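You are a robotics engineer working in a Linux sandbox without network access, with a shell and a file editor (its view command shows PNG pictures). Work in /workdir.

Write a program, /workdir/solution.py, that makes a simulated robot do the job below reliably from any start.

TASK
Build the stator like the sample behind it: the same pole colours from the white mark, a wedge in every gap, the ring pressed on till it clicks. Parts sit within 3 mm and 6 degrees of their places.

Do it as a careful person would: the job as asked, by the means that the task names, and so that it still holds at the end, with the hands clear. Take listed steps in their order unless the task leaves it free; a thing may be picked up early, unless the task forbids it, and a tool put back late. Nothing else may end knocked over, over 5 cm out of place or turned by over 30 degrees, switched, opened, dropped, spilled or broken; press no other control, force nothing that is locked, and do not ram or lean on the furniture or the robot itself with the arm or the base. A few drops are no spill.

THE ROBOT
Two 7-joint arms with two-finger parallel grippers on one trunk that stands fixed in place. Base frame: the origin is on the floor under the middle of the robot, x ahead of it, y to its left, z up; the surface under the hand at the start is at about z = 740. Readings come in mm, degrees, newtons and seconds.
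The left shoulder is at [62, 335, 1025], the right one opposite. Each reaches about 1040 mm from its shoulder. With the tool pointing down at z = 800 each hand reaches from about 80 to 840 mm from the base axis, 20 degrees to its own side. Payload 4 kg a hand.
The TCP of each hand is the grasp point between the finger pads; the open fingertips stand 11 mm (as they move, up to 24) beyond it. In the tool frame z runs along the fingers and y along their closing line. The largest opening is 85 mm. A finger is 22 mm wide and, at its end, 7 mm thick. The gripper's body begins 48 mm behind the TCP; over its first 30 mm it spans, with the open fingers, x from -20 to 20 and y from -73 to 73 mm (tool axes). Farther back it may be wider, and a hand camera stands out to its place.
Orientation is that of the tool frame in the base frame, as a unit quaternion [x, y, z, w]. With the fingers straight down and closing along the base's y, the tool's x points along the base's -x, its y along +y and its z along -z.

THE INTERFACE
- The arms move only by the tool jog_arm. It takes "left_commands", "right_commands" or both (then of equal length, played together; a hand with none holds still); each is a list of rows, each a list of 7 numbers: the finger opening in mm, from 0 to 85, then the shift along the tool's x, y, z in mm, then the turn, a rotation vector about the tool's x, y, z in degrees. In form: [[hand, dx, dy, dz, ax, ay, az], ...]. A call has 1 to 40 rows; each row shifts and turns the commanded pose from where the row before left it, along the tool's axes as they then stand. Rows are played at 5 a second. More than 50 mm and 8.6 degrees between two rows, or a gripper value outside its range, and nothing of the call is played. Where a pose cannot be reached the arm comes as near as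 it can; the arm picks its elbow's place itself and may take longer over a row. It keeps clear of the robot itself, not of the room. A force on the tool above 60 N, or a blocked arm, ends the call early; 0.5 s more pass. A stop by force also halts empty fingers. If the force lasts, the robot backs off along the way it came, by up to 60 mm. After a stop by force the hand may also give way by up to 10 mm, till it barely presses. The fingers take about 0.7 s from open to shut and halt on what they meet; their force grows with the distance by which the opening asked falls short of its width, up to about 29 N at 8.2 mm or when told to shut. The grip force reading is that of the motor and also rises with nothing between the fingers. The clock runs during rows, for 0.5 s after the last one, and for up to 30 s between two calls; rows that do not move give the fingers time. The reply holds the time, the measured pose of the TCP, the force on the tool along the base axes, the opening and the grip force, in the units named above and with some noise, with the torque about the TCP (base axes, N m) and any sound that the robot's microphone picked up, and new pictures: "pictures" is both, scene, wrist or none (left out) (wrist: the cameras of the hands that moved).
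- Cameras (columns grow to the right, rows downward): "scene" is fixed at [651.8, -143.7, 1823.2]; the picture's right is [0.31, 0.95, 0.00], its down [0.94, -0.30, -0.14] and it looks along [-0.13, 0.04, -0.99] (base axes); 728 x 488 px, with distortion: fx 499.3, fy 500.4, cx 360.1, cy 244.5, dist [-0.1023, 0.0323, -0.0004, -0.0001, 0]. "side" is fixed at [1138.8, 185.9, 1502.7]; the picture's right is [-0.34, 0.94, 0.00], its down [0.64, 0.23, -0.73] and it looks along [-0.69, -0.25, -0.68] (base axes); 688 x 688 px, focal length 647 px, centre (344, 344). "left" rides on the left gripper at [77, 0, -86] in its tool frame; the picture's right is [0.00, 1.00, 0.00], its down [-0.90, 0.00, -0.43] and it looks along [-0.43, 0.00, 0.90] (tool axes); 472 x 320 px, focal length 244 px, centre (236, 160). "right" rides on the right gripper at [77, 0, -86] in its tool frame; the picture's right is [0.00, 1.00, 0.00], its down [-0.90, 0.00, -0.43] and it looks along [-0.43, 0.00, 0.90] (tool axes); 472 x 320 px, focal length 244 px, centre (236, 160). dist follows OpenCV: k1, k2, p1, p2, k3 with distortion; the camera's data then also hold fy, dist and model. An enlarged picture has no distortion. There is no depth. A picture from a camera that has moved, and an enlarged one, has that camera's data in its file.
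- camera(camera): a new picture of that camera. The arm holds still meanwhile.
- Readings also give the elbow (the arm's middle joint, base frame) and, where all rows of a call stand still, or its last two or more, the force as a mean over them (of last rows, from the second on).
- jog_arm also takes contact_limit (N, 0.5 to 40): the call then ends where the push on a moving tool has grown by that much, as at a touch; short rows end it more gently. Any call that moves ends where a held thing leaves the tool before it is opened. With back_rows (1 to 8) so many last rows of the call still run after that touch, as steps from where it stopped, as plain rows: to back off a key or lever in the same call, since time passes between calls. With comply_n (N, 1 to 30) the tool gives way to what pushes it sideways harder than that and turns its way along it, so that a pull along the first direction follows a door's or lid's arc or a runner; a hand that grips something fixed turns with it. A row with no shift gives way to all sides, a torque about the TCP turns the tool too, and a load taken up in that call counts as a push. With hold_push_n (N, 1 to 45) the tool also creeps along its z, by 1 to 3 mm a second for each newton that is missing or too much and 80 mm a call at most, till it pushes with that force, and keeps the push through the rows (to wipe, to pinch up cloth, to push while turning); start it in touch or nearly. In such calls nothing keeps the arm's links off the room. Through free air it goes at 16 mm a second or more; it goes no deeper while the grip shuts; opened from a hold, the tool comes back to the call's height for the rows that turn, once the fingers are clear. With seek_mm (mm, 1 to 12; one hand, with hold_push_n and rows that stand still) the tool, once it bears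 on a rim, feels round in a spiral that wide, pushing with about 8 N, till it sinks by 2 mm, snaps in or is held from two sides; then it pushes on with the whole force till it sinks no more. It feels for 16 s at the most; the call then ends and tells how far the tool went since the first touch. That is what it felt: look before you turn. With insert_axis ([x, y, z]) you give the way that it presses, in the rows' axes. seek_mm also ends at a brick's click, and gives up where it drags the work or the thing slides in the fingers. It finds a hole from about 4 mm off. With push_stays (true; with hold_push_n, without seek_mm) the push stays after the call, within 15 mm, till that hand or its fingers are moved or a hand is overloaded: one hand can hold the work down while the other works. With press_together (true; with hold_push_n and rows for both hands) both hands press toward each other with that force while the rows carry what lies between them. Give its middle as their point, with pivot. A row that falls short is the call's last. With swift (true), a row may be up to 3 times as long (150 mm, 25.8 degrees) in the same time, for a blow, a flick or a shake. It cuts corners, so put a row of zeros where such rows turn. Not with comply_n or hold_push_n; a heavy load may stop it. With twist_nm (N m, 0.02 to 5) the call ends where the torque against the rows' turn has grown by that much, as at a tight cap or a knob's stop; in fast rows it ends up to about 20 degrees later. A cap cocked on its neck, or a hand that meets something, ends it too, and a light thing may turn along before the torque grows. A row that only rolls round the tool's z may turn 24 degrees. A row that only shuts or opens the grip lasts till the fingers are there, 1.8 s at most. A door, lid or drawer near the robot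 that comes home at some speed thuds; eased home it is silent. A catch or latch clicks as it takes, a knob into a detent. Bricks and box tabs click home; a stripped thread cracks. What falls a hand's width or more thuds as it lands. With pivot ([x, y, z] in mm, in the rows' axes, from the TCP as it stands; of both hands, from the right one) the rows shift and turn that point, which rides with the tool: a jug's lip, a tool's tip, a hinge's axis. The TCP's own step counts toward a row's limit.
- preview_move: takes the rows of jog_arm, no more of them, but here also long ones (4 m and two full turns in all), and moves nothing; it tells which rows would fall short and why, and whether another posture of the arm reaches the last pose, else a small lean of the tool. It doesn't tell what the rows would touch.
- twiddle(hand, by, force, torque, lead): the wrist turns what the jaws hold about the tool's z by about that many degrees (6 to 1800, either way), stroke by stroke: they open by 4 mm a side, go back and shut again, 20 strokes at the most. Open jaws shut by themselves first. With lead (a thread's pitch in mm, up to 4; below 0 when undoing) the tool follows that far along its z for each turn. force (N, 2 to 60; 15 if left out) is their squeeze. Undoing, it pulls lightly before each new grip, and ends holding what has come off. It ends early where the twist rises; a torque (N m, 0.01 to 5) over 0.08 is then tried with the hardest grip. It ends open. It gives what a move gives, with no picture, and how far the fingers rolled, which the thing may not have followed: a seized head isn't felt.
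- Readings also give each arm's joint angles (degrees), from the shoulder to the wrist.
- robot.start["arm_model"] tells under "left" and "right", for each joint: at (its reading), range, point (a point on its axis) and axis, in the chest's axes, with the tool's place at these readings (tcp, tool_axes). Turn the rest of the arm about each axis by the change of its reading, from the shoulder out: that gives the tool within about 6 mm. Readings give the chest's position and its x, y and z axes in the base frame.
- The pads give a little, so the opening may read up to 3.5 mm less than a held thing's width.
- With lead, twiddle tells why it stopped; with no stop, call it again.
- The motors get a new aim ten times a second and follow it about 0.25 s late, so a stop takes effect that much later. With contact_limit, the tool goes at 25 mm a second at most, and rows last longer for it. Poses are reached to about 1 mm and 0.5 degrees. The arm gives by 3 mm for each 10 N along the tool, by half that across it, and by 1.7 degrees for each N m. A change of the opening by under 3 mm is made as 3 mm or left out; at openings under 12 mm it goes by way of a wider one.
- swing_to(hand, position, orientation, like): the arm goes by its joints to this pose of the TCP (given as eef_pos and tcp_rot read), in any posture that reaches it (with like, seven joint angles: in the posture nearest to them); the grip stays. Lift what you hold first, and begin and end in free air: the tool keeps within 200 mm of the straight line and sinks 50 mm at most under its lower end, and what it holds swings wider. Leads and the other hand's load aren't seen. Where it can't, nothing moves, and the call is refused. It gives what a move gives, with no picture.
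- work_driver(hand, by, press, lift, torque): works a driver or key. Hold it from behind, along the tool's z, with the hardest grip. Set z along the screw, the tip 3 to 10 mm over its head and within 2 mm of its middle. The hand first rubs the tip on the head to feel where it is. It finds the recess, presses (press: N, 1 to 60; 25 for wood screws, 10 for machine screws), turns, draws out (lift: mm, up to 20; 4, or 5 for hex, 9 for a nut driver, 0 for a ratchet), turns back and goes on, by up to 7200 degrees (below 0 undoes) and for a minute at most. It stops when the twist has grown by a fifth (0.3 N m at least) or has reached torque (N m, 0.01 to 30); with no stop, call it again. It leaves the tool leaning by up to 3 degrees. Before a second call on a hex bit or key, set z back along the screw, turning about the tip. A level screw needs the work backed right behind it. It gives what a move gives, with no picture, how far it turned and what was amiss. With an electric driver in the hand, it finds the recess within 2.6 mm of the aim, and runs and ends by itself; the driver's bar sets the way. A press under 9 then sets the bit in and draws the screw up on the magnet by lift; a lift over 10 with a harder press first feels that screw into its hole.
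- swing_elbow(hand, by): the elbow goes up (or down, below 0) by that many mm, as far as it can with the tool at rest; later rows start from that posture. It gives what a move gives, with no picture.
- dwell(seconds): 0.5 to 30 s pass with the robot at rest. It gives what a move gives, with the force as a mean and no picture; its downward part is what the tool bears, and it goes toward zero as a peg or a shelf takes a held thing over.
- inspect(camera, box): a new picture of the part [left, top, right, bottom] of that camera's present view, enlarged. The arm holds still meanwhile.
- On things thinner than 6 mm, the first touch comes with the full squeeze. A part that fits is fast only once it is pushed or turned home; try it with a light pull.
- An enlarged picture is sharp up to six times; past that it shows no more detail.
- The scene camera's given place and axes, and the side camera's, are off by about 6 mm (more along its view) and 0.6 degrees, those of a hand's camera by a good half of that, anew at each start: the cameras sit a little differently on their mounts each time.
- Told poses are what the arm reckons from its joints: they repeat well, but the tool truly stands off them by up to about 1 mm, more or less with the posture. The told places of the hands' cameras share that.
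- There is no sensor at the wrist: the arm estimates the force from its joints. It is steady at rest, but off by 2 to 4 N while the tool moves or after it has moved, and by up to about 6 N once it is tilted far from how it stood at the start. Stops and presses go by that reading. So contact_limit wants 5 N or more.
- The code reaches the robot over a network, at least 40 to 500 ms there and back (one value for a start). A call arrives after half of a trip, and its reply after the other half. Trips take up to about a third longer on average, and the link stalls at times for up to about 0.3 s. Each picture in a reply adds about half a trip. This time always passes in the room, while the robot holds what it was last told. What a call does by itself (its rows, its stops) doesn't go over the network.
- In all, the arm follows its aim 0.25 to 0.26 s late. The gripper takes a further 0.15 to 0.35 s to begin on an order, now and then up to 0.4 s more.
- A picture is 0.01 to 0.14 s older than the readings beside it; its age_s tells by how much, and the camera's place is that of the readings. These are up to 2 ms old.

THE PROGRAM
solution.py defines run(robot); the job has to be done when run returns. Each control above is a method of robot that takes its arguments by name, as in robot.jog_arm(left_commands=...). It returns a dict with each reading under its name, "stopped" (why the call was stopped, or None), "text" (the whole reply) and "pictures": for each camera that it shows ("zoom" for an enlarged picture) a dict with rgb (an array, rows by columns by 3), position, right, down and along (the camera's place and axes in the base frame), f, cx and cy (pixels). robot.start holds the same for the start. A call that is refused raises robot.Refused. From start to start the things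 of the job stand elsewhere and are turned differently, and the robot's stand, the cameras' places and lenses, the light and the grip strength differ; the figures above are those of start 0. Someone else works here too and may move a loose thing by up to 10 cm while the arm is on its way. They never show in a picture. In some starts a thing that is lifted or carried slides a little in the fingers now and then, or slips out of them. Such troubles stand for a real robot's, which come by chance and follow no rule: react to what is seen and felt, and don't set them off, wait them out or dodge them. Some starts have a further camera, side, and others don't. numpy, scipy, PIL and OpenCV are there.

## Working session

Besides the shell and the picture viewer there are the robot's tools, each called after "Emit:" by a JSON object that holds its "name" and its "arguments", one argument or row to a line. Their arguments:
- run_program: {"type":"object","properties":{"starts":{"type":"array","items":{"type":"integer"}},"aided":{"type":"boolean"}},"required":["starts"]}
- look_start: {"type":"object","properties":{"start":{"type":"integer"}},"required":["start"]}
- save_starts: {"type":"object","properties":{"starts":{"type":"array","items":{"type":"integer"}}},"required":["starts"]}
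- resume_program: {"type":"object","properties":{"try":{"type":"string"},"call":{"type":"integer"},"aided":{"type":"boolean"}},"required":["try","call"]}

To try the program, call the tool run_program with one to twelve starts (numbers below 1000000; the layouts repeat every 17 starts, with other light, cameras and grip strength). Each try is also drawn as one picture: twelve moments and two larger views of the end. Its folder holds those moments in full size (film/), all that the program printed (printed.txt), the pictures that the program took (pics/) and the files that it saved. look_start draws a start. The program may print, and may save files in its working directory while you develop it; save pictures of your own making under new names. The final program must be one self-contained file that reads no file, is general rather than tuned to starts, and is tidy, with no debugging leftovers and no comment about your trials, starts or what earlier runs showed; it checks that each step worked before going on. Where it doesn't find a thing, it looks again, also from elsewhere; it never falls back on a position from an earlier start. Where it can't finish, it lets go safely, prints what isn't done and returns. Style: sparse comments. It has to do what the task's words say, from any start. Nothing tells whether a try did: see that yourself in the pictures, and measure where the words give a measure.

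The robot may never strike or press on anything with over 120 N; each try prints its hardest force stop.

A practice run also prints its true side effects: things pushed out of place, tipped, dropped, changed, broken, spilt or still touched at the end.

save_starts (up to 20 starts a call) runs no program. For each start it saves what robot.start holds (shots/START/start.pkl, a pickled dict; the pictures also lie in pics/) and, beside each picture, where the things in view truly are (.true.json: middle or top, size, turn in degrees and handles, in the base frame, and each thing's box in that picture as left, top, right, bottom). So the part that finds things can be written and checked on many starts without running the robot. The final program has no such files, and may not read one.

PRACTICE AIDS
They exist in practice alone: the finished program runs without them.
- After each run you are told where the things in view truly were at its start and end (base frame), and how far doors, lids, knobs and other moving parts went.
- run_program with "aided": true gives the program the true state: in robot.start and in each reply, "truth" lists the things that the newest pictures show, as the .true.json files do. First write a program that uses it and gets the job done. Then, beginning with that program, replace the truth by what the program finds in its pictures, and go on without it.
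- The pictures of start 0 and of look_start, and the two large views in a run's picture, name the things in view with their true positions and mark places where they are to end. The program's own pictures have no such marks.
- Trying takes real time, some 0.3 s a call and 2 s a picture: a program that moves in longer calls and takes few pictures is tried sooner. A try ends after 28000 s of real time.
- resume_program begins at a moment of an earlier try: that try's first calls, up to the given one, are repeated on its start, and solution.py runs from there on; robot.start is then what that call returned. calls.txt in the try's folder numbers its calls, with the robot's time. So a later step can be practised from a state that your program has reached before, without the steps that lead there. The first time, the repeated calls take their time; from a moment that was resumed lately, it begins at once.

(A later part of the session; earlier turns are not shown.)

```bash
cd /workdir; cat src/c_arm.py src/dbg.py src/d_plan.py
```

```text
# ---------------------------------------------------------------- arms

FLIP = np.diag([-1.0, 1.0, -1.0, 1.0])
LENS = frame((77, 0, -86), (0, -25.5, 0)) @ spin(90)      # hand camera in the tool frame
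UPPER_ARM, FOREARM, WRIST, REACH = 421.0, 315.0, 309.5, 727.0
HOME_JOINTS = [-50.0, 13.0, 0.0, 105.0, 0.0, 63.0, 85.0]


def tool(p, yaw, pitch=0.0):
    """Tool pointing down; at yaw 0 its camera is on the robot's side, and pitch swings the camera up."""
    return spin(yaw, p) @ FLIP @ frame(turn=(0, pitch, 0))


def yaw_and_lean(T):
    axis = np.cross(-UP, T[:3, 2])
    lean = unit(axis) * np.degrees(np.arctan2(np.linalg.norm(axis), -T[2, 2]))
    return yaw_of(frame(turn=-lean) @ T @ FLIP), lean


class Arm:
    def __init__(self, robot, side):
        self.robot, self.side = robot, side
        self.sign = 1 if side == 'left' else -1
        self.shoulder = np.array(robot.start['chest position']) + robot.start['arm_model'][side]['point'][1]
        self.mount = np.eye(4)
        self.home = tool((300, 630 * self.sign, 980), 150 * self.sign)
        self.opening = 85.0
        self.heard = []
        self.load = None
        self.read(robot.start)
        self.resync()

    def read(self, reply):
        self.reply = reply
        self.pose = frame(reply[self.side + '_eef_pos'], Rotation.from_quat(reply[self.side + '_tcp_rot']).as_rotvec(degrees=True))
        self.force = np.array(reply[self.side + '_contact_force'])
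        self.width = reply[self.side + '_grip_width']
        self.heard += [line for line in reply['text'].split('\n') if line.startswith('heard')]

    def resync(self):
        """Takes the pose read for the one commanded."""
        rough = self.sign * (165 - self.reply[self.side + '_joint angles'][6]) + bearing(self.wrist(self.pose))
        self.aim, self.yaw = self.pose, rough + wrap(yaw_and_lean(self.pose)[0] - rough)

    def wrist(self, T):
        return carry(T, (0, 0, -WRIST)) - self.shoulder

    def forearm(self, T):
        """Its direction with the elbow up."""
        wrist = self.wrist(T)
        far, out = np.linalg.norm(wrist), unit(wrist)
        along = min(FOREARM, (FOREARM ** 2 - UPPER_ARM ** 2 + far ** 2) / (2 * far))
        return (out * along - unit(UP - out * out[2]) * np.sqrt(max(FOREARM ** 2 - along ** 2, 0))) / FOREARM

    def twist(self, T):
        """How far the last joint stands from the middle of its range."""
        x, y, _ = self.forearm(T) @ T[:3, :3]
        return wrap(np.degrees(np.arctan2(-y, -x)) - self.sign * 165)

    def wound(self, T):
        """The tool's yaw within the wrist's range."""
        rough = self.sign * 165 + bearing(self.wrist(T)) + self.twist(T)
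        return rough + wrap(yaw_and_lean(T)[0] - rough)

    def strain(self, T):
        """How ill a pose suits the arm; infinite out of its range."""
        if T[2, 2] > -0.55 or (far := np.linalg.norm(self.wrist(T))) > REACH:
            return np.inf
        forearm, twist = self.forearm(T), abs(self.twist(T))
        bend = unit(self.wrist(T)[:2]) @ (forearm[:2] * -T[2, 2] + T[:2, 2] * forearm[2])
        if twist > 160 or bend < 0.1 or forearm @ T[:3, 2] < -0.4:
            return np.inf
        return (max(0, far - 690) / 20) ** 2 + (max(0, twist - 115) / 20) ** 2 + (max(0, 0.35 - bend) / 0.15) ** 2 + (tilt_of(T) / 20) ** 2

    def unwind(self):
        """At home, swings the arm into its usual posture if the shoulder is wound over."""
        joints = self.reply[self.side + '_joint angles']
        if joints[1] < 0 or abs(joints[0]) > 100:
            try:
                self.read(self.robot.swing_to(hand=self.side, position=self.home[:3, 3].tolist(), like=HOME_JOINTS,
                                              orientation=Rotation.from_matrix(self.home[:3, :3]).as_quat().tolist()))
            except self.robot.Refused:
                print('   unwind refused')  #D
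                return
            print('   unwound', joints, self.reply[self.side + '_joint angles'])  #D
            self.resync()

    def can(self, *targets):
        rows = [[float(v) for v in row] for row, _, _ in self.rows(targets, 300, 45)]
        try:
            text = self.robot.preview_move(**{self.side + '_commands': rows})['text']
            if 'short' in text: print('   preview', text[:200], self.reply[self.side + '_joint angles'])  #D
            return 'short' not in text
        except self.robot.Refused:
            return True

    def reachable(self, T):
        """T, drawn level towards the shoulder till it lies within reach."""
        wrist = self.wrist(T)
        over = np.hypot(*wrist[:2]) - np.sqrt((REACH + 3) ** 2 - wrist[2] ** 2)
        return shifted(T, -heading(bearing(wrist)) * max(over, 0))

    def rows(self, targets, step, turn, start=None):
        rows, here, yaw = [], self.aim if start is None else start, self.yaw
        for target in targets:
            lean, (end_yaw, end_lean) = yaw_and_lean(here)[1], yaw_and_lean(target)
            end_yaw = yaw + wrap(end_yaw - yaw) if abs(wrap(end_yaw - yaw)) < 10 and abs(self.twist(target)) > 160 else self.wound(target)
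            p, way = here[:3, 3], target[:3, 3] - here[:3, 3]
            angle = np.hypot(end_yaw - yaw, np.linalg.norm(end_lean - lean))
            n = int(np.ceil(max(np.linalg.norm(way) / step, angle / turn, 1e-6)))
            for t in np.arange(1, n + 1) / n:
                y = yaw + t * (end_yaw - yaw)
                there = frame(p + t * way, lean + t * (end_lean - lean)) @ spin(y) @ FLIP
                change = inv(here) @ there
                rows.append(([self.opening, *change[:3, 3], *turn_of(change)], there, y))
                here = there
            yaw = end_yaw
        return rows

    def jog(self, rows, **options):
        try:
            self.read(self.robot.jog_arm(**{self.side + '_commands': [[float(v) for v in r] for r in rows]}, **options))
        except self.robot.Refused as refusal:
            raise Trouble('a move of the %s arm was refused: %s' % (self.side, refusal))
        return not self.reply['stopped'] and 'short by' not in self.reply['text']

    def still(self, n):
        return [[self.opening] + [0] * 6] * n

    def move(self, *targets, opening=None, step=45.0, turn=7.5, rest=0, **options):
        """Goes through the targets; False if the arm stopped or fell short on the way."""
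        if opening is not None:
            self.opening = opening
        plan = self.rows(targets, step, turn)
        for first in range(0, len(plan), 36):
            part = plan[first:first + 36]
            last = first + 36 >= len(plan)
            if not self.jog([row for row, _, _ in part] + self.still(rest * last), **options):
                self.resync()
                return False
            _, self.aim, self.yaw = part[-1]
        return True

    def rise(self, height):
        """Goes straight up into free air, where the pose read is the one commanded."""
        self.move(self.reachable(raised(self.aim, height)), step=15, rest=2)
        self.resync()

    def grip(self, opening, rest=3):
        self.opening = opening
        self.jog(self.still(rest))
        return self.width

    def release(self, opening):
        self.load = None
        self.grip(opening)
        self.rise(30)

    def look(self, points, margin):
        """A picture of the hand camera, enlarged to the given points."""
        wide = View(self.robot.start['pictures'][self.side])
        wide.T = self.pose @ LENS @ self.mount
        uv, size = wide.project(points), np.array(wide.rgb.shape[1::-1])
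        pad = margin * wide.scale(points).max()
        low, high = (uv.min(0) - pad).clip(0, size), (uv.max(0) + pad).clip(0, size)
        half = size / 2 * np.clip(((high - low) / size).max(), 1 / 6, 1)
        middle = ((low + high) / 2).clip(half, size - half)
        reply = self.robot.inspect(camera=self.side, box=[int(round(v)) for v in (*(middle - half), *(middle + half))])
        self.truth = reply.get('truth', [])  #D
        view = View(reply['pictures']['zoom'])
        view.told = shifted(view.told, (self.pose - view.told @ inv(LENS))[:3, 3])     # tied to the tool's own reading
        view.T = view.told @ self.mount
        view.truth = dict(truth=self.truth, width=self.width, load=self.load and (self.load.kind, self.load.hold))  #D
        view.screens = [(hand_shape(self.width), self.pose)]
        return view


DBG = [0]
SAID = []
out = print
def print(*a):
    with open('log.txt', 'a') as f: out(*a, file=f)
def draw(view, items, name):
    im = cv2.resize(view.rgb[:, :, ::-1], None, fx=2, fy=2, interpolation=cv2.INTER_CUBIC)
    for shape, T in items:
        P = carry(T, shape.points)
        seen = view.shows(P, [i for i in items if i[1] is not T]) & shape.facing(T, view.eye)
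        for u in view.project(P[seen]) * 2 - .5:
            cv2.circle(im, tuple((u * 8).astype(int).tolist()), 7, (255, 0, 255) if shape is WEDGE else (0, 255, 0), -1, cv2.LINE_AA, 3)
    DBG[0] += 1
    cv2.imwrite(f'd{DBG[0]:03d}_{name}.jpg', im)
    import pickle; pickle.dump((view.rgb, view.f, view.centre, view.told, view.T, [T for _, T in view.screens], [T for _, T in items], getattr(view, 'truth', None)), open(f'd{DBG[0]:03d}_{name}.pkl', 'wb'))
    print('      ->', DBG[0], name)
def show(T): return np.r_[T[:3, 3], turn_of(T)].round(2).tolist()
def said(A): return [l for l in A.reply['text'].split('\n') if not any(k in l for k in ('eef_pos','tcp_rot','contact_force','moment','grip_','joint ang','elbow','chest','time_s','allow a turn','mean force','truth'))]
def error(arm, kind, P):
    T = [t for t in getattr(arm, 'truth', []) if kind in t['name']]
    if not T: return ''
    c = carry(P, (0, 0, {'wedge': 26, 'ring': 15.5}.get(kind, 33)))
    if tilt_of(P) > 20: c = (carry(P, shape_of(kind).corners).max(0) + carry(P, shape_of(kind).corners).min(0)) / 2
    t = min(T, key=lambda t: np.linalg.norm(t['centre'] - c))
    return 'ERR %s %.0f tilt %s' % ((c - t['centre']).round(1).tolist(), wrap(yaw_of(P) - t['yaw']), t.get('tilt'))


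# ---------------------------------------------------------------- planning

class Grip:
    """A tool pose in a part's frame, and the part's width between the fingers."""

    def __init__(self, T, width, spare, cost):
        self.T, self.width, self.opening, self.cost = T, width, min(width + spare, 85), cost


def seating_grips(kind):
    """The ways to hold an upright part that let it be put in its seat."""
    if kind == 'ring':
        ways = [((s * TAB_R, 0, TAB_TOP - 9.5), 90, TAB_T, 16, 1.0) for s in (1, -1)]
        ways += [((s * (TAB_R + 2.5), 0, TAB_TOP - 15), 0, TAB_W, 14, 0.0) for s in (1, -1)]
    elif kind == 'wedge':
        ways = [((1.45, -3.3 * s, WEDGE_H - 15), 30 * s, 23.2, 15, 0.0) for s in (1, -1)]
        ways += [((0, 0, WEDGE_H - 15), 90, WEDGE_L, 14, 1.5)]
    else:
        ways = [((0, 0, POLE_H - 11.3), 90, POLE_T, 18, 0.0)]
    return [Grip(tool(tip + UP * 11 * abs(np.sin(np.radians(pitch))), yaw + flip, pitch) @ frame((0, 0, -fingertip(width))),
                 width, spare, cost + (min(pitch, 0) / 25) ** 2)
            for tip, yaw, width, spare, cost in ways for flip in (0, 180) for pitch in (0, 8, -8, 16, -16, 24, -24, 32, -32, 40)]


def free_grips(kind, P, floor):
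    """The ways to take a part from above, however it stands or lies."""
    if kind == 'ring':
        return seating_grips(kind)
    shape, found = shape_of(kind), []
    pinches = [(60.2, 0), (-60.2, 0), (0, 1), (30.6, 2), (-30.6, 2)] if kind == 'wedge' else [(90, 0), (0, 0.5)]
    for axis, cost in [(heading(a), cost) for a, cost in pinches] + [(UP, 1)]:
        y, span = P[:3, :3] @ axis, shape.corners @ axis
        width, middle = np.ptp(span), shape.middle + axis * ((span.max() + span.min()) / 2 - shape.middle @ axis)
        if abs(y[2]) > 0.65:
            continue
        for flip, pitch, depth in itertools.product((1, -1), range(-55, 56, 11), (10, -2)):
            T, down = np.eye(4), unit(y * y[2] - UP)
            T[:3, :3] = np.array([np.cross(y, down) * flip, y * flip, down]).T
            T = T @ frame(turn=(0, pitch, 0))
            T[:3, 3] = carry(P, middle - UP * 12 * (T[:3, 2] @ P[:3, 2])) + T[:3, 2] * (depth - fingertip(width))
            sunk = max(0, max(floor, shape.foot(P) - 3) + 1.5 - carry(T, hand_points(width + 7))[:, 2].min())
            T = shifted(T, down * sunk / down[2])
            pinched = carry(inv(T) @ P, shape.points)
            pinched = pinched[(abs(pinched[:, 0]) < 11) & (pinched[:, 2] < fingertip(width)), 1]
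            if len(pinched) and np.ptp(pinched) > width - 3:
                found.append(Grip(inv(P) @ T, width, 14, cost + (depth < 0) * 4 + 20 * y[2] ** 2))
    return found


@functools.cache
def hand_points(opening):
    """Points over the outside of the fingers, the gripper, its camera and the wrist."""
    w, tip = opening / 2, fingertip(opening)
    boxes = [((-11, 0, 11), (s * w, s * (w + 7.5)), (tip, tip - 12, tip - 24)) for s in (1, -1)]
    boxes += [((-14, 14), (s * w, s * (w + 12), s * (w + 22)), (tip - 26, -25)) for s in (1, -1)]
    boxes += [((-38, -20, 20, 38), range(-73, 74, 18), (-48, -85)), ((45, 60, 80, 103), (-24, 0, 24), (-63, -90, -112))]
    return np.vstack([np.stack(np.meshgrid(*box), -1).reshape(-1, 3) for box in boxes] + [circle(54, z, 30) for z in range(-82, -300, -24)])


def clearance(points, posts, floor):
    """The least distance of the points from the floor and from posts (x, y, radius, top)."""
    posts = np.reshape(posts, (-1, 4))
    beside = np.linalg.norm(points[:, None, :2] - posts[:, :2], axis=2) - posts[:, 2]
    return min(np.maximum(beside, points[:, 2:] - posts[:, 3]).min(initial=np.inf), points[:, 2].min() - floor)


def crowding(T, opening, posts, bodies, floor):
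    points = carry(T, hand_points(opening))
    room = clearance(points, posts, -np.inf)
    fixed = min([shape.distance(pose, points) for shape, pose in bodies] + [np.inf])
    if room < -4 or fixed < 0 or points[:, 2].min() < floor:
        return np.inf
    return (max(0, 7 - min(room, fixed + 3)) / 3) ** 2


def viewpoints(arm, target, distance, posts):
    """Tool poses that aim the hand camera at the target: (strain, pose, bearing of the eye, slant)."""
    axis = heading(bearing(arm.shoulder - target) + 90)
    found = []
    for lean in range(-16, 50, 8):
        for yaw in range(0, 360, 15):
            T = frame(turn=axis * lean) @ tool((0, 0, 0), yaw)
            eye = T @ LENS
            for extra in range(0, 100, 24):
                Q = shifted(T, target - eye[:3, 2] * (distance + extra) - eye[:3, 3])
                if (strain := arm.strain(Q)) < np.inf and clearance(carry(Q, hand_points(85)), posts, SAFE_Z) > 10:
                    found.append((strain + extra / 12, Q, bearing(-eye[:3, 2]), tilt_of(eye)))
                    break
    return found
```

```bash
cd /workdir; sed -n 1,330p src/e_job.py
```

```text
# ---------------------------------------------------------------- the job

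class Load:
    """A part in a hand: its pose in the tool frame, and where it can be stood down."""

    def __init__(self, kind, grip, hold, stand):
        self.kind, self.shape, self.grip, self.hold, self.stand = kind, shape_of(kind), grip, hold, stand


class Job:
    def __init__(self, robot):
        self.robot = robot
        self.arms = [Arm(robot, 'left'), Arm(robot, 'right')]
        self.busy = list(self.arms)       # arms that are not parked
        self.housing = {}                 # its frame as each arm reckons it, x towards the mark
        self.centre = None
        self.sample = None
        self.offset = np.zeros(2)         # from the scene camera's places to the hands'
        self.floor = TABLE_Z
        self.loose = []                   # (kind, place) on the table
        self.failed = []                  # (kind, place, arm) where a part could not be taken
        self.empty = []                   # (kind, place) where there proved to be none
        self.missed = []                  # tool poses at which a grip failed
        self.stray = None                 # the kind of a part that may have fallen into the housing
        self.spots = []                   # places where something was seen to stand
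        self.todo = None                  # (kind, seat in the housing's frame)
        self.seated = []

    # ---- getting about

    def posts(self, shrink=0):
        """The sample and the loose parts, as (x, y, radius, top)."""
        posts = []
        if self.sample is not None:
            posts += [(*self.sample, 88, self.floor + 93)]
            posts += [(*(self.sample + heading(a)[:2] * 115), 42, self.floor + 165) for a in range(-75, 76, 15)]
        for kind, place in self.loose:
            if kind == 'ring':
                posts += [(*(place + p[:2]), 12 - shrink, self.floor + TAB_TOP) for p in circle(TAB_R, 0, 15)]
            else:
                posts += [(*place, (15 if kind == 'wedge' else 23) - shrink, self.floor + height_of(kind))]
        return posts

    def built(self, H):
        return [(shape_of(kind), H @ seat) for kind, seat in self.seated]

    def bodies(self, arm):
        H = self.housing[arm]
        return [(HOUSING, H), (BASE, H)] + self.built(H)

    def travel(self, arm, T, opening=None, rest=2):
        """Goes up, across and down to T, with hand and load above everything on the table."""
        if arm not in self.busy:
            self.busy.append(arm)
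        points = np.vstack([hand_points(arm.width), carry(arm.load.hold, arm.load.shape.corners)]) if arm.load else hand_points(85)
        posts, low = self.posts(), min(T[2, 3], arm.aim[2, 3])
        for z in np.arange(low, low + 300, 12):
            way = [arm.reachable(at_height(pose, max(z, pose[2, 3]))) for pose in (arm.aim, T)]
            poses = [pose for _, pose, _ in arm.rows(way[1:], 25, 10, way[0])]
            if all(clearance(carry(pose, points), posts, SAFE_Z) > 8 for pose in poses + way[:1]):
                break
        if gap(way[0], arm.aim)[0] > 3 and opening not in (None, arm.opening):
            self.must(arm, arm.move(way[0], step=30))
        self.must(arm, arm.move(*way, T, opening=opening, step=32 if arm.load else 45, turn=6.5 if arm.load else 8, rest=rest))
        if rest and gap(arm.pose, T)[0] > 2.5:
            print('   off', show(inv(T) @ arm.pose))  #D
            arm.resync()
            self.must(arm, arm.move(T, step=15, rest=rest))

    def must(self, arm, went):
        self.check_load(arm)
        if not went:
            print('   stop', said(arm))  #D
            raise Trouble('the %s arm stopped on its way' % arm.side)

    def check_load(self, arm):
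        if arm.load and arm.width < arm.load.grip.width - 5:
            print('   lost', said(arm), arm.width, (arm.pose - self.picked)[:3, 3], arm.reply['time_s'], arm.heard)  #D
            self.stray, arm.load = arm.load.kind, None
            raise Trouble('the %s slipped out of the fingers' % name(self.stray))

    def park(self, arm):
        self.travel(arm, arm.home, rest=0)
        arm.unwind()
        self.busy.remove(arm)

    def view_from(self, arms, target, distance, side=None, slant=30, twist=None):
        """Takes the hand camera that suits best to a view of the target; returns its arm."""
        options = []
        for arm in arms:
            for cost, T, eye_side, eye_slant in viewpoints(arm, np.array(target, float), distance, self.posts()):
                cost = 0.3 * cost + (0 if slant is None else (eye_slant - slant) / 8) ** 2
                cost += (0 if side is None else wrap(eye_side - side) / 20) ** 2
                cost += abs(arm.wound(T) - arm.yaw) / 200 if twist is None else ((arm.twist(T) - twist) / 15) ** 2
                options.append((cost, arm, T))
        for _, arm, T in sorted(options, key=first)[:12]:
            self.clear_for(arm)
            if arm.can(T):
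                self.travel(arm, T, opening=85)
                return arm
        raise Trouble('no hand camera can be brought to look at %d, %d' % (target[0], target[1]))

    def clear_for(self, arm):
        for other in self.busy[:]:
            if other is not arm:
                self.park(other)

    # ---- looking

    def overviews(self):
        """Views of the table from above, from the scene camera and then from the hands, each with its offset."""
        self.clear_for(None)
        yield Overview(self.robot.camera(camera='scene')['pictures']['scene']), self.offset
        for y in (120, 380):
            for arm in self.arms:
                self.view_from([arm], (620, y * arm.sign, self.floor), 430, slant=15)
                yield Overview(self.robot.camera(camera=arm.side)['pictures'][arm.side]), np.zeros(2)

    def find_stators(self):
        for seen, offset in self.overviews():
            if self.centre is None:
                self.centre = seen.housing()
            if self.centre is not None and (place := seen.sample_stator(self.centre[:2, 3] - offset)) is not None:
                self.sample = place + offset
                return
        raise Trouble('the %s is not to be seen' % ('housing' if self.centre is None else 'sample'))

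    def survey(self, thorough=False):
        """Finds the loose parts."""
        found = []
        for seen, offset in itertools.islice(self.overviews(), None if thorough else 1):
            stators = self.centre[:2, 3] - offset, self.sample - offset
            spots = [(kind, p + offset) for kind in COLOURS + ('wedge', 'ring') for p in seen.parts(kind, *stators, thorough)]
            found += [(kind, p) for kind, p in spots if all(k != kind or apart(p, q) > 30 for k, q in found)]
        self.loose = found
        print('survey', self.offset.round(), self.sample.round(), [(k[0], *p.round().astype(int).tolist()) for k, p in self.loose])  #D

    def align_scene(self):
        """Measures how far the scene camera's places lie off those of the hands."""
        seen, _ = next(self.overviews())
        self.offset = (self.centre - seek(HOUSING, seen.view, [self.centre], 36)[0])[:2, 3]
        self.find_stators()

    def calibrate(self, arm):
        """Measures the housing from several sides, and with it how the hand camera sits."""
        rim, views = carry(self.centre, circle(HOUSING_R, 0)), []
        for twists in ((120, 40, -40, -120), (-80, 0, 80)):
            for twist in twists:
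                self.view_from([arm], self.centre[:3, 3], 225, slant=None, twist=twist * -arm.sign)
                views.append(arm.look(rim, 40))
            for view in views:
                view.T = view.told
            T, share, mount = find_housing(views, self.centre)
            print(arm.side, 'housing', show(T), round(share, 2), 'mount', show(mount))  #D
            if share > 0.6:
                draw(views[0], [(HOUSING, T)], 'cal')  #D
                arm.mount, self.housing[arm] = mount, T
                self.centre, self.floor = T, T[2, 3] - RIM
                return
        raise Trouble('the housing could not be measured')

    def find_housing_mark(self):
        for side in (180, 120, 240, 60, 300, 0):
            arm = self.view_from(self.arms, self.centre[:3, 3] - 15 * UP, 250, side, 48)
            H = self.housing[arm]
            view = arm.look(carry(H, circle(HOUSING_R, -15)), 20)
            angle = find_mark(view, H[:2, 3], H[2, 3], yaw_of(H) + np.arange(0, 360, 60))
            print('mark', angle); draw(view, [(HOUSING, H)], 'mark')  #D
            if angle is not None:
                self.housing = {a: T @ spin(angle - yaw_of(H)) for a, T in self.housing.items()}
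                return
        raise Trouble("the housing's white mark was not found")

    def read_sample(self):
        """The sample's pole colours, anticlockwise from its white mark."""
        rim = self.floor + RIM
        for side in (180, 135, 225, 160, 200, 90, 270):
            arm = self.view_from(self.arms, (*self.sample, rim - 10), 290, side, 43)
            view = arm.look(circle(RING_OUT, rim - 10) + (*self.sample, 0), 45)
            ring, share = find_level_ring(view, self.sample, 40, rim - RING_SEAT)
            mark = find_mark(view, ring[:2, 3], rim, np.arange(0, 360, 1.0))
            print('sample', show(ring), round(share, 2), mark); draw(view, [(RING, ring)], 'sample')  #D
            if share > 0.4 and mark is not None:
                amounts = pole_colours(view, ring[:2, 3], rim, mark + np.arange(0, 360, 60))
                print(amounts.astype(float).round(2).tolist())  #D
                second, most = np.sort(amounts, 1)[:, 1:].T
                if (most > 0.2).all() and (most > 2 * second).all():
                    self.sample = ring[:2, 3]
                    return [COLOURS[i] for i in amounts.argmax(1)]
        raise Trouble('the sample could not be read')

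    def look_at(self, arm, points, margin):
        """A picture of the points that knows what the stator hides."""
        view = arm.look(points, margin)
        if apart(points.mean(0), self.centre[:2, 3]) < 230:
            view.screens += self.bodies(arm)
        return view

    def locate_ring(self, arm, place, inside):
        """The ring's pose near the place; one look does if it lies flat."""
        target, views, side = np.array([*place, self.floor + (50 if inside else 10)]), [], None
        for n in range(4):
            wide = inside and n == 0
            self.view_from([arm], target, 330 if wide else 250, side, 15 if wide else 28)
            views.append(self.look_at(arm, circle(RING_OUT + 110 * wide, 0) + target, 35))
            places = [target] + list(target + circle(115, 0, 60)) * wide
            P, merit = find_ring(views, places, 65 if wide else 30, self.floor)
            print('  locate ring', show(P), round(merit, 2), error(arm, 'ring', P)); draw(views[-1], [(RING, P)], 'ring')  #D
            if merit < 0.5:
                return None
            if merit > 0.64 and (n > 0 or tilt_of(P) < 1 and not inside):
                return P
            target, side = RING.centre(P), bearing(views[-1].eye - target) + 100
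        return P if merit > 0.56 else None

    def locate(self, arm, kind, place, inside):
        """The pose of the pole or wedge near the place, from as many looks as it takes to be sure."""
        shape, target = shape_of(kind), np.array([*place, self.floor + (55 if inside else 28)])
        alike = [self.housing[arm] @ seat for k, seat in self.seated if k == kind]
        radius, views, side = 65 if inside else 26, [], None
        for n in range(4):
            self.view_from([arm], target, 140 + 1.5 * max(shape.radius, radius), side, 18 if inside else 38)
            views.append(self.look_at(arm, target + circle(radius + shape.radius - 30, 0, 45), 36))
            P, merit, lead = find_part(views, kind, target, radius, self.floor + PLATE_H * inside, alike)
            print('  locate', kind, P is not None and show(P), round(merit, 2), round(lead, 2), P is not None and error(arm, kind, P)); draw(views[-1], [(shape, P)] * (P is not None), 'find')  #D
            if merit < 0.4:
                return None
            sure, side = merit > 0.7 and lead > 0.04 and (n > 0 or upright(P) and not inside), bearing(views[-1].eye - target) + 100
            if shape is POLE:
                evidence = sum(tail_evidence(view, P) for view in views)
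                print('    tail', round(evidence, 2))  #D
                if evidence < 0:
                    P = fit_resting(shape, P @ spin(180), views, [1, 0.6, 0.4])[0]
                if upright(P) and abs(evidence) < 0.45:
                    sure, side = False, side + wrap(yaw_of(P) - side, 180)
            if sure:
                return P
            target, radius = shape.centre(P), 26
        return P if merit > 0.62 else None

    # ---- handling

    def plan(self, arm, kind, P, ways, goals, seating=False):
        """The best of the grips that takes the part from P to one of the goals, and that goal; None if there is none."""
        tried = sum(k == kind and apart(p, shape_of(kind).centre(P)) < 45 for k, p, _ in self.failed)
        posts, bodies, options = self.posts(5 * max(tried - 1, 0)), self.bodies(arm), []
        for grip in ways:
            T = P @ grip.T
            cost = grip.cost + (arm.strain(T) + arm.strain(raised(T, 95))) / 2
            cost += 15 * sum(far < 12 and angle < 20 for far, angle in (gap(T, other) for other in self.missed))
            if cost < np.inf and (cost := cost + crowding(T, grip.opening, posts, bodies, self.floor)) < np.inf:
                for goal in goals:
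                    if (strain := arm.strain(goal @ grip.T)) < np.inf:
                        options.append((cost + (strain + arm.strain(raised(goal @ grip.T, 85))) / 2, grip, goal))
        options = [(cost + crowding(goal @ grip.T, grip.opening, posts, bodies * (not seating), self.floor), grip, goal)
                   for cost, grip, goal in sorted(options, key=first)[:600]]
        refused = []
        for cost, grip, goal in sorted(options, key=first):
            if cost == np.inf or len(refused) == 10:
                break
            if refused.count(grip) < 2:
                self.clear_for(arm)
                if arm.can(raised(P @ grip.T, 95), P @ grip.T, raised(P @ grip.T, 95), raised(goal @ grip.T, 85), goal @ grip.T):
                    print('  plan', arm.side, round(cost, 1), 'w', round(grip.width, 1), 'tilt', round(tilt_of(P @ grip.T)), round(tilt_of(goal @ grip.T)), 'twist', round(arm.twist(P @ grip.T)), round(arm.twist(goal @ grip.T)), 'goal', goal[:3, 3].round(), round(tilt_of(goal)))  #D
                    return grip, goal
                refused.append(grip)
        print('  no plan', arm.side, len(ways), len(options), len(refused))  #D
        return None

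    def pick(self, arm, kind, P, grip):
        shape, across = shape_of(kind), (P @ grip.T)[:3, 1]
        back = unit(UP - across * across[2])
        self.travel(arm, shifted(P @ grip.T, 42 * back), opening=grip.opening)
        view = self.look_at(arm, carry(P, shape.corners), 15)
        P, share = fit_resting(shape, P, [view], [2, 1.2, 0.8, 0.5, 0.4])
        cover = 1.0 if kind == 'ring' else Stencil(view, kind, shape.centre(P)).overlap(P)
        print('  hover', show(P), round(share, 2), round(cover, 2), error(arm, kind, P)); draw(view, [(shape, P)], 'hover')  #D
        if share < 0.4 or cover < 0.5 or share + cover < 1.15:
            raise Trouble('the %s is no longer where it was seen' % name(kind))
        T = P @ grip.T
        self.missed.append(T)
        went = arm.move(shifted(T, 28 * back), T, step=8, contact_limit=8, rest=1)
        self.must(arm, went or gap(arm.pose, T)[0] < 4)
        width = arm.grip(0, 4)
        print('  grip', went, width, arm.force, show(inv(T) @ arm.pose), arm.reply['time_s'])  #D
        if abs(width - grip.width) > 3.5:
            arm.release(grip.opening)
            raise Trouble('the grip on the %s is not right' % name(kind))
        self.missed.pop()
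        arm.load = Load(kind, grip, inv(arm.pose) @ P, P)
        self.picked = arm.pose  #D

    def measure(self, arm):
        """Finds how the load sits in the hand; returns the housing's pose in the same picture."""
        load, H = arm.load, self.housing[arm]
        P = arm.pose @ load.hold
        view = arm.look(carry(P, load.shape.corners), 28)
        print('  predicted', error(arm, load.kind, P), arm.reply['time_s'])  #D
        P, merit = find_held(view, load.kind, P, arm.pose, [H @ seat for kind, seat in self.seated if kind == load.kind])
        screens = [(load.shape, P)] + self.built(H)
        seen, share, _ = fit(HOUSING, H, [view], [1, 1, 0.7, 0.1, 0.1, 0.3], [1, 0.6, 0.4], screens=screens)
        print('  measure', show(inv(arm.pose @ load.hold) @ P), round(merit, 2), 'H', show(inv(H) @ seen), round(share, 2), arm.width, arm.force, error(arm, load.kind, P)); draw(view, [(HOUSING, seen)] + screens, 'held')  #D
        if merit < (0.4 if load.kind == 'ring' else 0.65):
            raise Trouble('it is unclear how the %s sits in the fingers' % name(load.kind))
        load.hold = inv(arm.pose) @ P
        return seen if share > 0.6 else H

    def insert(self, arm, seat):
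        """Lowers the load into its seat as far as the fingers can go, and lets go."""
        load = arm.load
        inward, over, engaged = {'wedge': (0.3, 15.5, 46), 'ring': (0, 1, 4.5)}.get(load.kind, (0.4, 2, 28))
        for x, y in ((0, 0), (0, 0), (0.6, 1.2), (0.6, -1.2), (-0.8, 0)):
            for _ in range(3):
                self.travel(arm, at_height(self.housing[arm] @ seat, SAFE_Z + 10) @ inv(load.hold))
                before, H = load.hold, self.measure(arm)
                if max(gap(before, load.hold)) < 4:
                    break
            goal = H @ seat @ frame((x - inward, y, 0))
            lowest = carry(goal @ inv(load.hold), hand_points(arm.width))[:, 2].min()
            stop = max(2, H[2, 3] + over - lowest)
            self.must(arm, arm.move(at_height(goal, SAFE_Z + 1) @ inv(load.hold), step=4, rest=2))
            print('  entry', show(inv(goal) @ arm.pose @ load.hold))  #D
            arm.resync()
            T = raised(goal, stop) @ inv(load.hold)
            for step, limit in ((3.5, 14), (2, 17), (2, 20)):
                went = arm.move(T, step=step, contact_limit=limit, rest=1)
                print('  down', went, round(stop, 1), show(inv(goal) @ arm.pose @ load.hold), arm.force, arm.width)  #D
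                self.check_load(arm)
```

```bash
cd /workdir; sed -n 330,640p src/e_job.py
```

```text
                self.check_load(arm)
                if arm.pose[2, 3] - T[2, 3] < max(engaged - stop, 2.5):
                    return arm.release(load.grip.width + 10)
                guided = (0.6 * (arm.pose - T)[:3, 3]).clip(-0.7, 0.7)
                T = at_height(shifted(arm.pose, guided), T[2, 3])
            self.must(arm, arm.move(raised(arm.aim, 15), step=5))
        self.stray = load.kind
        self.todo.sort(key=lambda item: (stage(item[0]), gap(item[1], seat)[0] < 1))
        raise Trouble('the %s does not go in' % name(load.kind))

    def standing_out(self, arm, kind, seat):
        """How far the part stands over its seat; None if it is not seen there."""
        shape, H = shape_of(kind), self.housing[arm]
        view = arm.look(carry(H @ seat, shape.corners), 15)
        screens = [(HOUSING, H)] + self.built(H)
        results = []
        for height in range(0, 45, 4):
            P, share, _ = fit(shape, raised(H @ seat, height), [view], [0.7, 0.7, 3, 1, 1, 1], [2, 1.2, 0.8, 0.5], screens=screens)
            results.append((share - 0.012 * max(0, (P - H @ seat)[2, 3]), share, P))
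            if share > 0.8:
                break
        _, share, P = max(results, key=first)
        print('  seated', show(inv(H @ seat) @ P), round(share, 2), len(results), error(arm, kind, P), said(arm)); draw(view, [(shape, P)] + screens, 'seated')  #D
        there = share > 0.62 and apart(P[:2, 3], (H @ seat)[:2, 3]) < 2.5 and (kind == 'ring' or top_shows(view, kind, P, screens))
        return (P - H @ seat)[2, 3] if there else None

    def settle(self, arm, kind, seat):
        """Checks that the part is home, and pushes it down with the shut fingers if it hangs."""
        top, T = carry(self.housing[arm] @ seat, UP * height_of(kind)), arm.aim
        T = shifted(T, top - carry(T, UP * fingertip(0)) + UP * 11 * np.sin(np.radians(tilt_of(T))))
        for push in (10, 20, 30, None):
            height = self.standing_out(arm, kind, seat)
            if height is None:
                self.view_from([arm], top, 190, slant=20)
                height = self.standing_out(arm, kind, seat)
            if height is not None and height < {'ring': 5.5, 'wedge': 9}.get(kind, 2.3):
                self.seated.append((kind, seat))
                self.todo = [item for item in self.todo if item[1] is not seat]
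                return
            if height is None or push is None or kind == 'ring':
                break
            self.travel(arm, raised(T, max(height + 15, 35)), opening=0)
            arm.move(raised(T, 0.5), step=4, contact_limit=push)
            print('  pushed', push, (arm.pose - T)[:3, 3], arm.force)  #D
            arm.rise(30)
            arm.grip(40)
        self.stray = kind
        raise Trouble('the %s is not in its seat' % name(kind))

    def press_poses(self, arm):
        """Poses for the shut fingers on the ring's tab on the arm's side, the best first."""
        H = self.housing[arm]
        outward = H[:3, 1] * np.sign(H[1, 1]) * arm.sign
        tab = H[:3, 3] + outward * TAB_R + UP * (TAB_TOP - RING_SEAT)
        options = []
        for direction in (bearing(outward), bearing(arm.shoulder - tab)):
            for lean in range(0, 31, 6):
                for yaw in range(-30, 31, 15):
                    T = frame(tab, heading(direction + 90) * lean) @ tool((0, 0, 0), bearing(-outward) + yaw)
                    T = raised(T @ frame((0, 0, -fingertip(0))), 7 * np.sin(np.radians(lean)))
                    room = ((carry(T, hand_points(0)) - H[:3, 3]) @ outward).min()
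                    options.append((arm.strain(raised(T, 30)) + (max(0, 35 - room) / 5) ** 2, T))
        return [T for cost, T in sorted(options, key=first)[:8] if cost < np.inf]

    def press(self):
        """Presses both tabs of the ring at once till it clicks."""
        for arm in sorted(self.arms, key=lambda a: a not in self.busy):
            T = next((T for T in self.press_poses(arm) if arm.can(raised(T, 30), raised(T, -3))), None)
            if T is None:
                raise Trouble('the %s hand cannot reach the ring' % arm.side)
            print('  press', arm.side, round(tilt_of(T)), round(arm.twist(T)))  #D
            self.travel(arm, raised(T, 16), opening=0)
        for arm in self.arms:
            arm.move(raised(arm.aim, -13), step=3, contact_limit=8)
            print('  touch', arm.side, arm.pose[:3, 3], arm.force)  #D
        for push in (22, 35):
            reply = self.robot.jog_arm(**{a.side + '_commands': a.still(10) for a in self.arms}, hold_push_n=push)
            for arm in self.arms:
                arm.read(reply)
                print('  push', push, arm.side, arm.pose[:3, 3], arm.force, said(arm))  #D
            if self.locked():
                break
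        rows = {a.side + '_commands': [[0.0, *(a.pose[2, :3] * 8), 0, 0, 0]] * 8 + a.still(2) for a in self.arms}
        reply = self.robot.jog_arm(**rows)
        for arm in self.arms:
            arm.read(reply)
            arm.resync()
        if not self.locked():
            raise Trouble('the ring did not click')

    def locked(self):
        return self.todo == [] and any('snap' in sound or 'click' in sound for arm in self.arms for sound in arm.heard)

    def free_spots(self, kind):
        """Places on the bare table, among the things seen on it, that suit both arms."""
        hull = cv2.convexHull(np.float32(self.spots))
        posts, found = self.posts() + [(*self.centre[:2, 3], 120, self.floor + RIM)], []
        for x in np.arange(-200, 200, 15.0) + self.centre[0, 3]:
            for y in np.arange(-400, 400, 15.0) + self.centre[1, 3]:
                room = clearance(np.array([[x, y, self.floor + 5]]), posts, -np.inf) - shape_of(kind).radius
                if room > 5 and cv2.pointPolygonTest(hull, (x, y), True) >= 0:
                    far = max(apart((x, y), a.shoulder) for a in self.arms)
                    found.append((max(far, 620) - 3 * min(room, 40), (x, y)))
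        spots = []
        for _, place in sorted(found, key=first):
            if len(spots) < 5 and all(apart(place, other) > 55 for other in spots):
                spots.append(place)
        return spots

    def set_down(self, arm):
        load, goal = arm.load, arm.load.stand
        self.travel(arm, raised(goal, SAFE_Z + 10 - TABLE_Z) @ inv(load.hold))
        P = arm.pose @ load.hold
        view = arm.look(carry(P, load.shape.corners), 28)
        P, merit = find_held(view, load.kind, P, arm.pose)
        print('  in hand', show(inv(arm.pose @ load.hold) @ P), round(merit, 2), arm.width, error(arm, load.kind, P)); draw(view, [(load.shape, P)], 'inhand')  #D
        if merit > 0.6:
            load.hold = inv(arm.pose) @ P
        T = goal @ inv(load.hold)
        self.must(arm, arm.move(raised(T, 22), step=20))
        for limit in (6, 12):
            arm.move(raised(T, -4), step=3, contact_limit=limit, rest=1)
            if arm.pose[2, 3] < T[2, 3] + 4:
                break
        print('  set down', show(inv(goal) @ arm.pose @ load.hold), arm.force, round(merit, 2))  #D
        arm.release(load.grip.opening)
        self.loose.insert(0, (load.kind, load.shape.centre(goal)[:2]))

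    def handy_rests(self, kind, spots):
        """Lying poses on the spots from which the part is easily stood up."""
        shape, posts, bodies, found = shape_of(kind), self.posts(), self.bodies(self.arms[0]), []
        for roll in {s * r % 360 for r in rests(kind) for s in (1, -1)}:
            P = shape.placed(lying(roll, 0), (0, 0), self.floor)
            ways = [g for g in free_grips(kind, P, self.floor) if g.cost < 3 and max(tilt_of(g.T), tilt_of(P @ g.T)) < 48]
            goals = [spin(yaw, (*spot, 0)) @ P for spot in spots for yaw in range(0, 360, 30)]
            costs = [min([strain + crowding(goal @ g.T, g.opening, posts, bodies, self.floor) for g in ways for arm in self.arms
                          if (strain := arm.strain(goal @ g.T) + arm.strain(raised(goal @ g.T, 95))) < 20] + [np.inf]) for goal in goals]
            found += [goal for cost, goal in sorted(zip(costs, goals), key=first)[:24] if cost < min(costs) + 4]
        return found

    def rearrange(self, arm, kind, P):
        """Stands the part on a free spot; failing that, lays it there so that it can be stood up next."""
        shape, spots, ways = shape_of(kind), self.free_spots(kind), free_grips(kind, P, self.floor)
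        ends = [np.eye(4)] + [shape.turnover] * (kind != 'ring')
        goals = [shape.placed(spin(yaw) @ end, spot, self.floor) for spot in spots for yaw in range(0, 360, 30) for end in ends]
        for last in (kind == 'ring', True):
            for hand in sorted(self.arms, key=lambda a: a is not arm):
                if way := self.plan(hand, kind, P, ways, goals):
                    self.pick(hand, kind, P, way[0])
                    hand.load.stand = way[1]
                    self.set_down(hand)
                    self.failed += [(kind, self.loose[0][1], hand)] * upright(P)
                    return
            if last:
                raise Trouble('the %s cannot be gripped' % name(kind))
            goals = self.handy_rests(kind, spots)

    def choose(self, kind, seat):
        """The arm and the loose part that suit the seat best."""
        def count(records, place):
            return [record for record in records if record[0] == kind and apart(record[1], place) < 20]

        options, missing = [], sum(k == kind for k, _ in self.todo)
        places = sorted((p for k, p in self.loose if k == kind), key=lambda p: len(count(self.empty, p)))
        places = [self.centre[:2, 3]] + places * (self.stray != kind)
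        for rank, place in enumerate(places):
            for arm in self.arms:
                doubt = 60 * (rank == 0) + 30 * (rank > missing) + 40 * len(count(self.empty, place))
                doubt += sum(32 if hand is arm else 12 for _, _, hand in count(self.failed, place))
                at_seat = min(arm.strain(raised(self.housing[arm] @ seat, 60) @ g.T) for g in seating_grips(kind))
                far = apart(place, arm.shoulder)
                options.append((min(at_seat, 30) + (max(0, far - 640) / 30) ** 2 + far / 1000 + doubt, (arm, place)))
        return min(options, key=first)[1]

    def fill(self, kind):
        """Brings a part to one of the open seats of its kind, or to where it is easier to take."""
        shape, seats = shape_of(kind), [seat for k, seat in self.todo if k == kind]
        arm, place = self.choose(kind, seats[0])
        print(kind, 'to', round(yaw_of(seats[0])), 'by', arm.side, 'from', place.round(), 't', arm.reply['time_s'])  #D
        self.failed.append((kind, place, arm))
        self.stray, H = None, self.housing[arm]
        inside = bool(apart(place, H[:2, 3]) < 20)
        if inside:
            self.view_from([arm], H[:3, 3], 200, slant=12)
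            for seat in seats:
                if self.standing_out(arm, kind, seat) is not None:
                    return self.settle(arm, kind, seat)
        P = self.locate_ring(arm, place, inside) if kind == 'ring' else self.locate(arm, kind, place, inside)
        if P is None:
            self.empty.append(self.failed.pop())
            raise Trouble('no %s is to be seen at %d, %d' % (name(kind), *place))
        if upright(P) and shape.foot(P) < self.floor + 4:
            self.spots.append(shape.centre(P)[:2])
        self.loose = [(k, p) for k, p in self.loose if k != kind or apart(p, shape.centre(P)) > (25 if upright(P) else 45)]
        for seat in seats * (upright(P) or kind == 'ring'):
            goals = [H @ seat @ spin(a) for a in (0, 180)[:1 + (kind == 'ring')]]
            if not any(apart(P[:2, 3], goal[:2, 3]) < 2.5 and gap(P, goal)[1] < 5 for goal in goals):
                way = self.plan(arm, kind, P, seating_grips(kind), goals, seating=True)
                if way is None:
                    continue
                self.pick(arm, kind, P, way[0])
                self.insert(arm, inv(H) @ way[1])
            self.settle(arm, kind, seat)
            break
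        else:
            self.rearrange(arm, kind, P)
        self.failed = [record for record in self.failed if record[1] is not place]

    def recover(self):
        """Stands down what a hand holds and takes both hands out of the way."""
        for _ in range(3):
            try:
                for arm in self.arms:
                    if arm.load:
                        self.set_down(arm)
                return self.clear_for(None)
            except Trouble as trouble:
                print('Trying again:', trouble)
        raise Trouble('the hands cannot be cleared')

    def retry(self, step, *args):
        for _ in range(2):
            try:
                return step(*args)
            except Trouble as trouble:
                print('Trying again:', trouble)
                SAID.append(str(trouble))  #D
                self.recover()
        return step(*args)

    def build(self):
        self.retry(self.find_stators)
        for arm in self.arms:
            self.retry(self.calibrate, arm)
        self.retry(self.align_scene)
        self.retry(self.survey)
        self.spots = list(carry(self.centre, circle(120, 0, 45))[:, :2])
        for colour in COLOURS:
            self.spots += [place for kind, place in self.loose if kind == colour][:2]
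        self.retry(self.find_housing_mark)
        colours = self.retry(self.read_sample)
        print(colours)  #D
        self.todo = [(c, spin(60 * k) @ frame((POLE_R, 0, -CORE_TOP))) for k, c in enumerate(colours)]
        self.todo.sort(key=lambda item: -apart((self.housing[self.arms[0]] @ item[1])[:2, 3], self.arms[0].shoulder))
        self.todo += [('wedge', spin(60 * k + 30) @ frame((WEDGE_R, 0, -CORE_TOP))) for k in range(6)]
        self.todo += [('ring', spin(90, (0, 0, -RING_SEAT)))]
        self.assemble()
        self.retry(self.lock)

    def lock(self):
        self.assemble()
        try:
            self.press()
        except Trouble:
            self.todo, self.stray = [self.seated.pop()], 'ring'      # the next go first looks where the ring is
            raise

    def assemble(self):
        setbacks = 0
        while self.todo:
            self.dump()  #D
            kind, left = self.stray or self.todo[0][0], len(self.todo)
            for arm in self.arms:
                arm.heard = []
            try:
                self.fill(kind)
            except Trouble as trouble:
                print('TROUBLE', trouble, [(a.width, a.heard) for a in self.arms]); SAID.append('%d %s' % (max(a.reply['time_s'] for a in self.arms), str(trouble)[4:28]))  #D
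                print('Trying again:', trouble)
                self.recover()
                self.retry(self.survey, setbacks % 4 == 3)
                if setbacks % 3 == 2:
                    self.todo.sort(key=lambda item: (stage(item[0]), item[0] == kind))
            setbacks = 0 if len(self.todo) < left else setbacks + 1
            if setbacks > 14:
                raise Trouble('the %s could not be fitted' % name(kind))

    def report(self):
        if self.locked():
            return 'Done: poles and wedges are seated and the ring has clicked.'
        if self.todo is None:
            return 'Not done: no part is fitted.'
        return 'Not done: ' + ', '.join(['fitting a ' + name(kind) for kind, _ in self.todo] + ['locking the ring']) + '.'
    def dump(self):  #D
        import pickle; pickle.dump(dict({k: getattr(self, k) for k in ('floor', 'offset', 'seated', 'todo', 'sample', 'loose', 'spots', 'centre')}, housing={a.side: self.housing[a] for a in self.arms}, mount={a.side: a.mount for a in self.arms}), open('state%d.pkl' % len(self.seated), 'wb'))  #D


def stage(kind):
    return {'wedge': 1, 'ring': 2}.get(kind, 0)


def name(kind):
    return kind + ' pole' if kind in COLOURS else kind


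def run(robot):
    job = Job(robot)
    for step in (job.build, job.recover):
        try:
            step()
        except (Trouble, robot.Refused) as trouble:
            print('Stopped:', trouble)
            out('STOPPED', trouble)  #D
    print(job.report())
    out(job.report()[:90], [s for s in SAID if not s.endswith(" D") and "is to be seen" not in s][:6], len(SAID))  #D
```

```bash
cd /workdir; ls runs | tail -20; ls my; cat my/lib.py; cat my/t24.py; df -h . | tail -1
```

```text
025_start67
026_start64
027_start68
027_start70
027_start71
027_start73
027_start75
027_start77
027_start78
027_start80
027_start81
027_start83
028_start85
028_start87
028_start89
028_start91
028_start93
028_start95
028_start97
028_start99
a.png
a.txt
b.png
b.txt
c.png
colstat.py
d001_cal5.jpg
d001_cal5.pkl
e1.py
e2.py
e3.py
ed.py
geo
lib.py
lib0.py
lib1.py
m.png
m0.png
m1.jpg
m1.png
m2.jpg
m2.png
m3.jpg
mask138.png
mask141.png
mask151.png
met.py
met2.py
met3.py
met4.py
mont.py
o0.txt
o1.txt
px.npy
seated_rows.pkl
slides.py
sol_v1.py
t1.py
t10.py
t11.py
t12.py
t13.py
t14.py
t15.py
t16.py
t17.py
t18.py
t19.py
t2.py
t20.py
t21.py
t22.py
t23.py
t24.py
t25.py
t3.py
t4.py
t5.py
t6.py
t7.py
t8.py
t9.py
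import sys, json, pickle, time, glob, os
sys.path.insert(0,'/workdir')
import solution
from solution import *
solution.print=print=out
def load(f):
    d=json.load(open(f+'.json')); d['rgb']=cv2.imread(f+'.png')[:,:,::-1].copy(); return d
def loadpk(f,width=None):
    rgb,ff,c,told,T,scr,items,*tr=pickle.load(open(f,"rb"))
    v=View(dict(rgb=rgb,f=ff,cx=c[0],cy=c[1],position=told[:3,3],right=told[:3,0],down=told[:3,1],along=told[:3,2]))
    v.T=T; v.hand=scr[0]; v.truth=tr[0] if tr else None
    if width is not None: v.screens=[(hand_shape(width),scr[0])]
    return v,items
os.chdir('/workdir/my')
from lib import *
import solution
solution.print=print if len(sys.argv)>2 else lambda *a:None
def view(f):
    v,items=loadpk(f,85)
    scr=pickle.load(open(f,'rb'))[5]
    st=pickle.load(open(os.path.dirname(f)+'/state12.pkl','rb')); H=st['housing']['right']
    v.screens+=[(HOUSING,H),(BASE,H)]+[(shape_of(k),H@s) for k,s in st['seated']]
    return v,st
def test(run,ns,radius=30):
    views=[]
    for n in ns:
        f=glob.glob(f'../runs/{run}/d{n:03d}_*.pkl')[0]
        v,st=view(f)
        t=[t for t in v.truth['truth'] if 'ring' in t['name']]
        if not t: return
        t=t[0]
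        if not views: target=np.r_[t['centre'][:2],768]+(9,7,0) if radius==30 else st['centre'][:3,3]
        views.append(v); t0=time.time()
        P,m=find_ring(views,[target]+list(target+circle(115,0,60))*(radius>30),min(radius,65),st["floor"])
        print(run,n,round(m,2),(carry(P,(0,0,15.5))-t['centre']).round(1),round(wrap(yaw_of(P)-t['yaw'],180)),round(tilt_of(P),1),t['tilt'],round(time.time()-t0,1))
        target=RING.centre(P); radius=30
if __name__=='__main__':
  if sys.argv[1]=='a':
    test('025_start61',range(164,167)); test('025_start63',range(145,148)); test('025_start63',range(151,154)); test('027_start73',(86,87,88))
    test('027_start77',(136,135),150); test('027_start77',(138,142),150); test('027_start73',(85,),150)
  else:
    for f in sorted(glob.glob('../runs/02[24]_*/d*_ring.pkl')): test(f.split('/')[2],[int(f.split('/')[3][1:4])])
/dev/vda        252G  7.7G   74G  10% /
```

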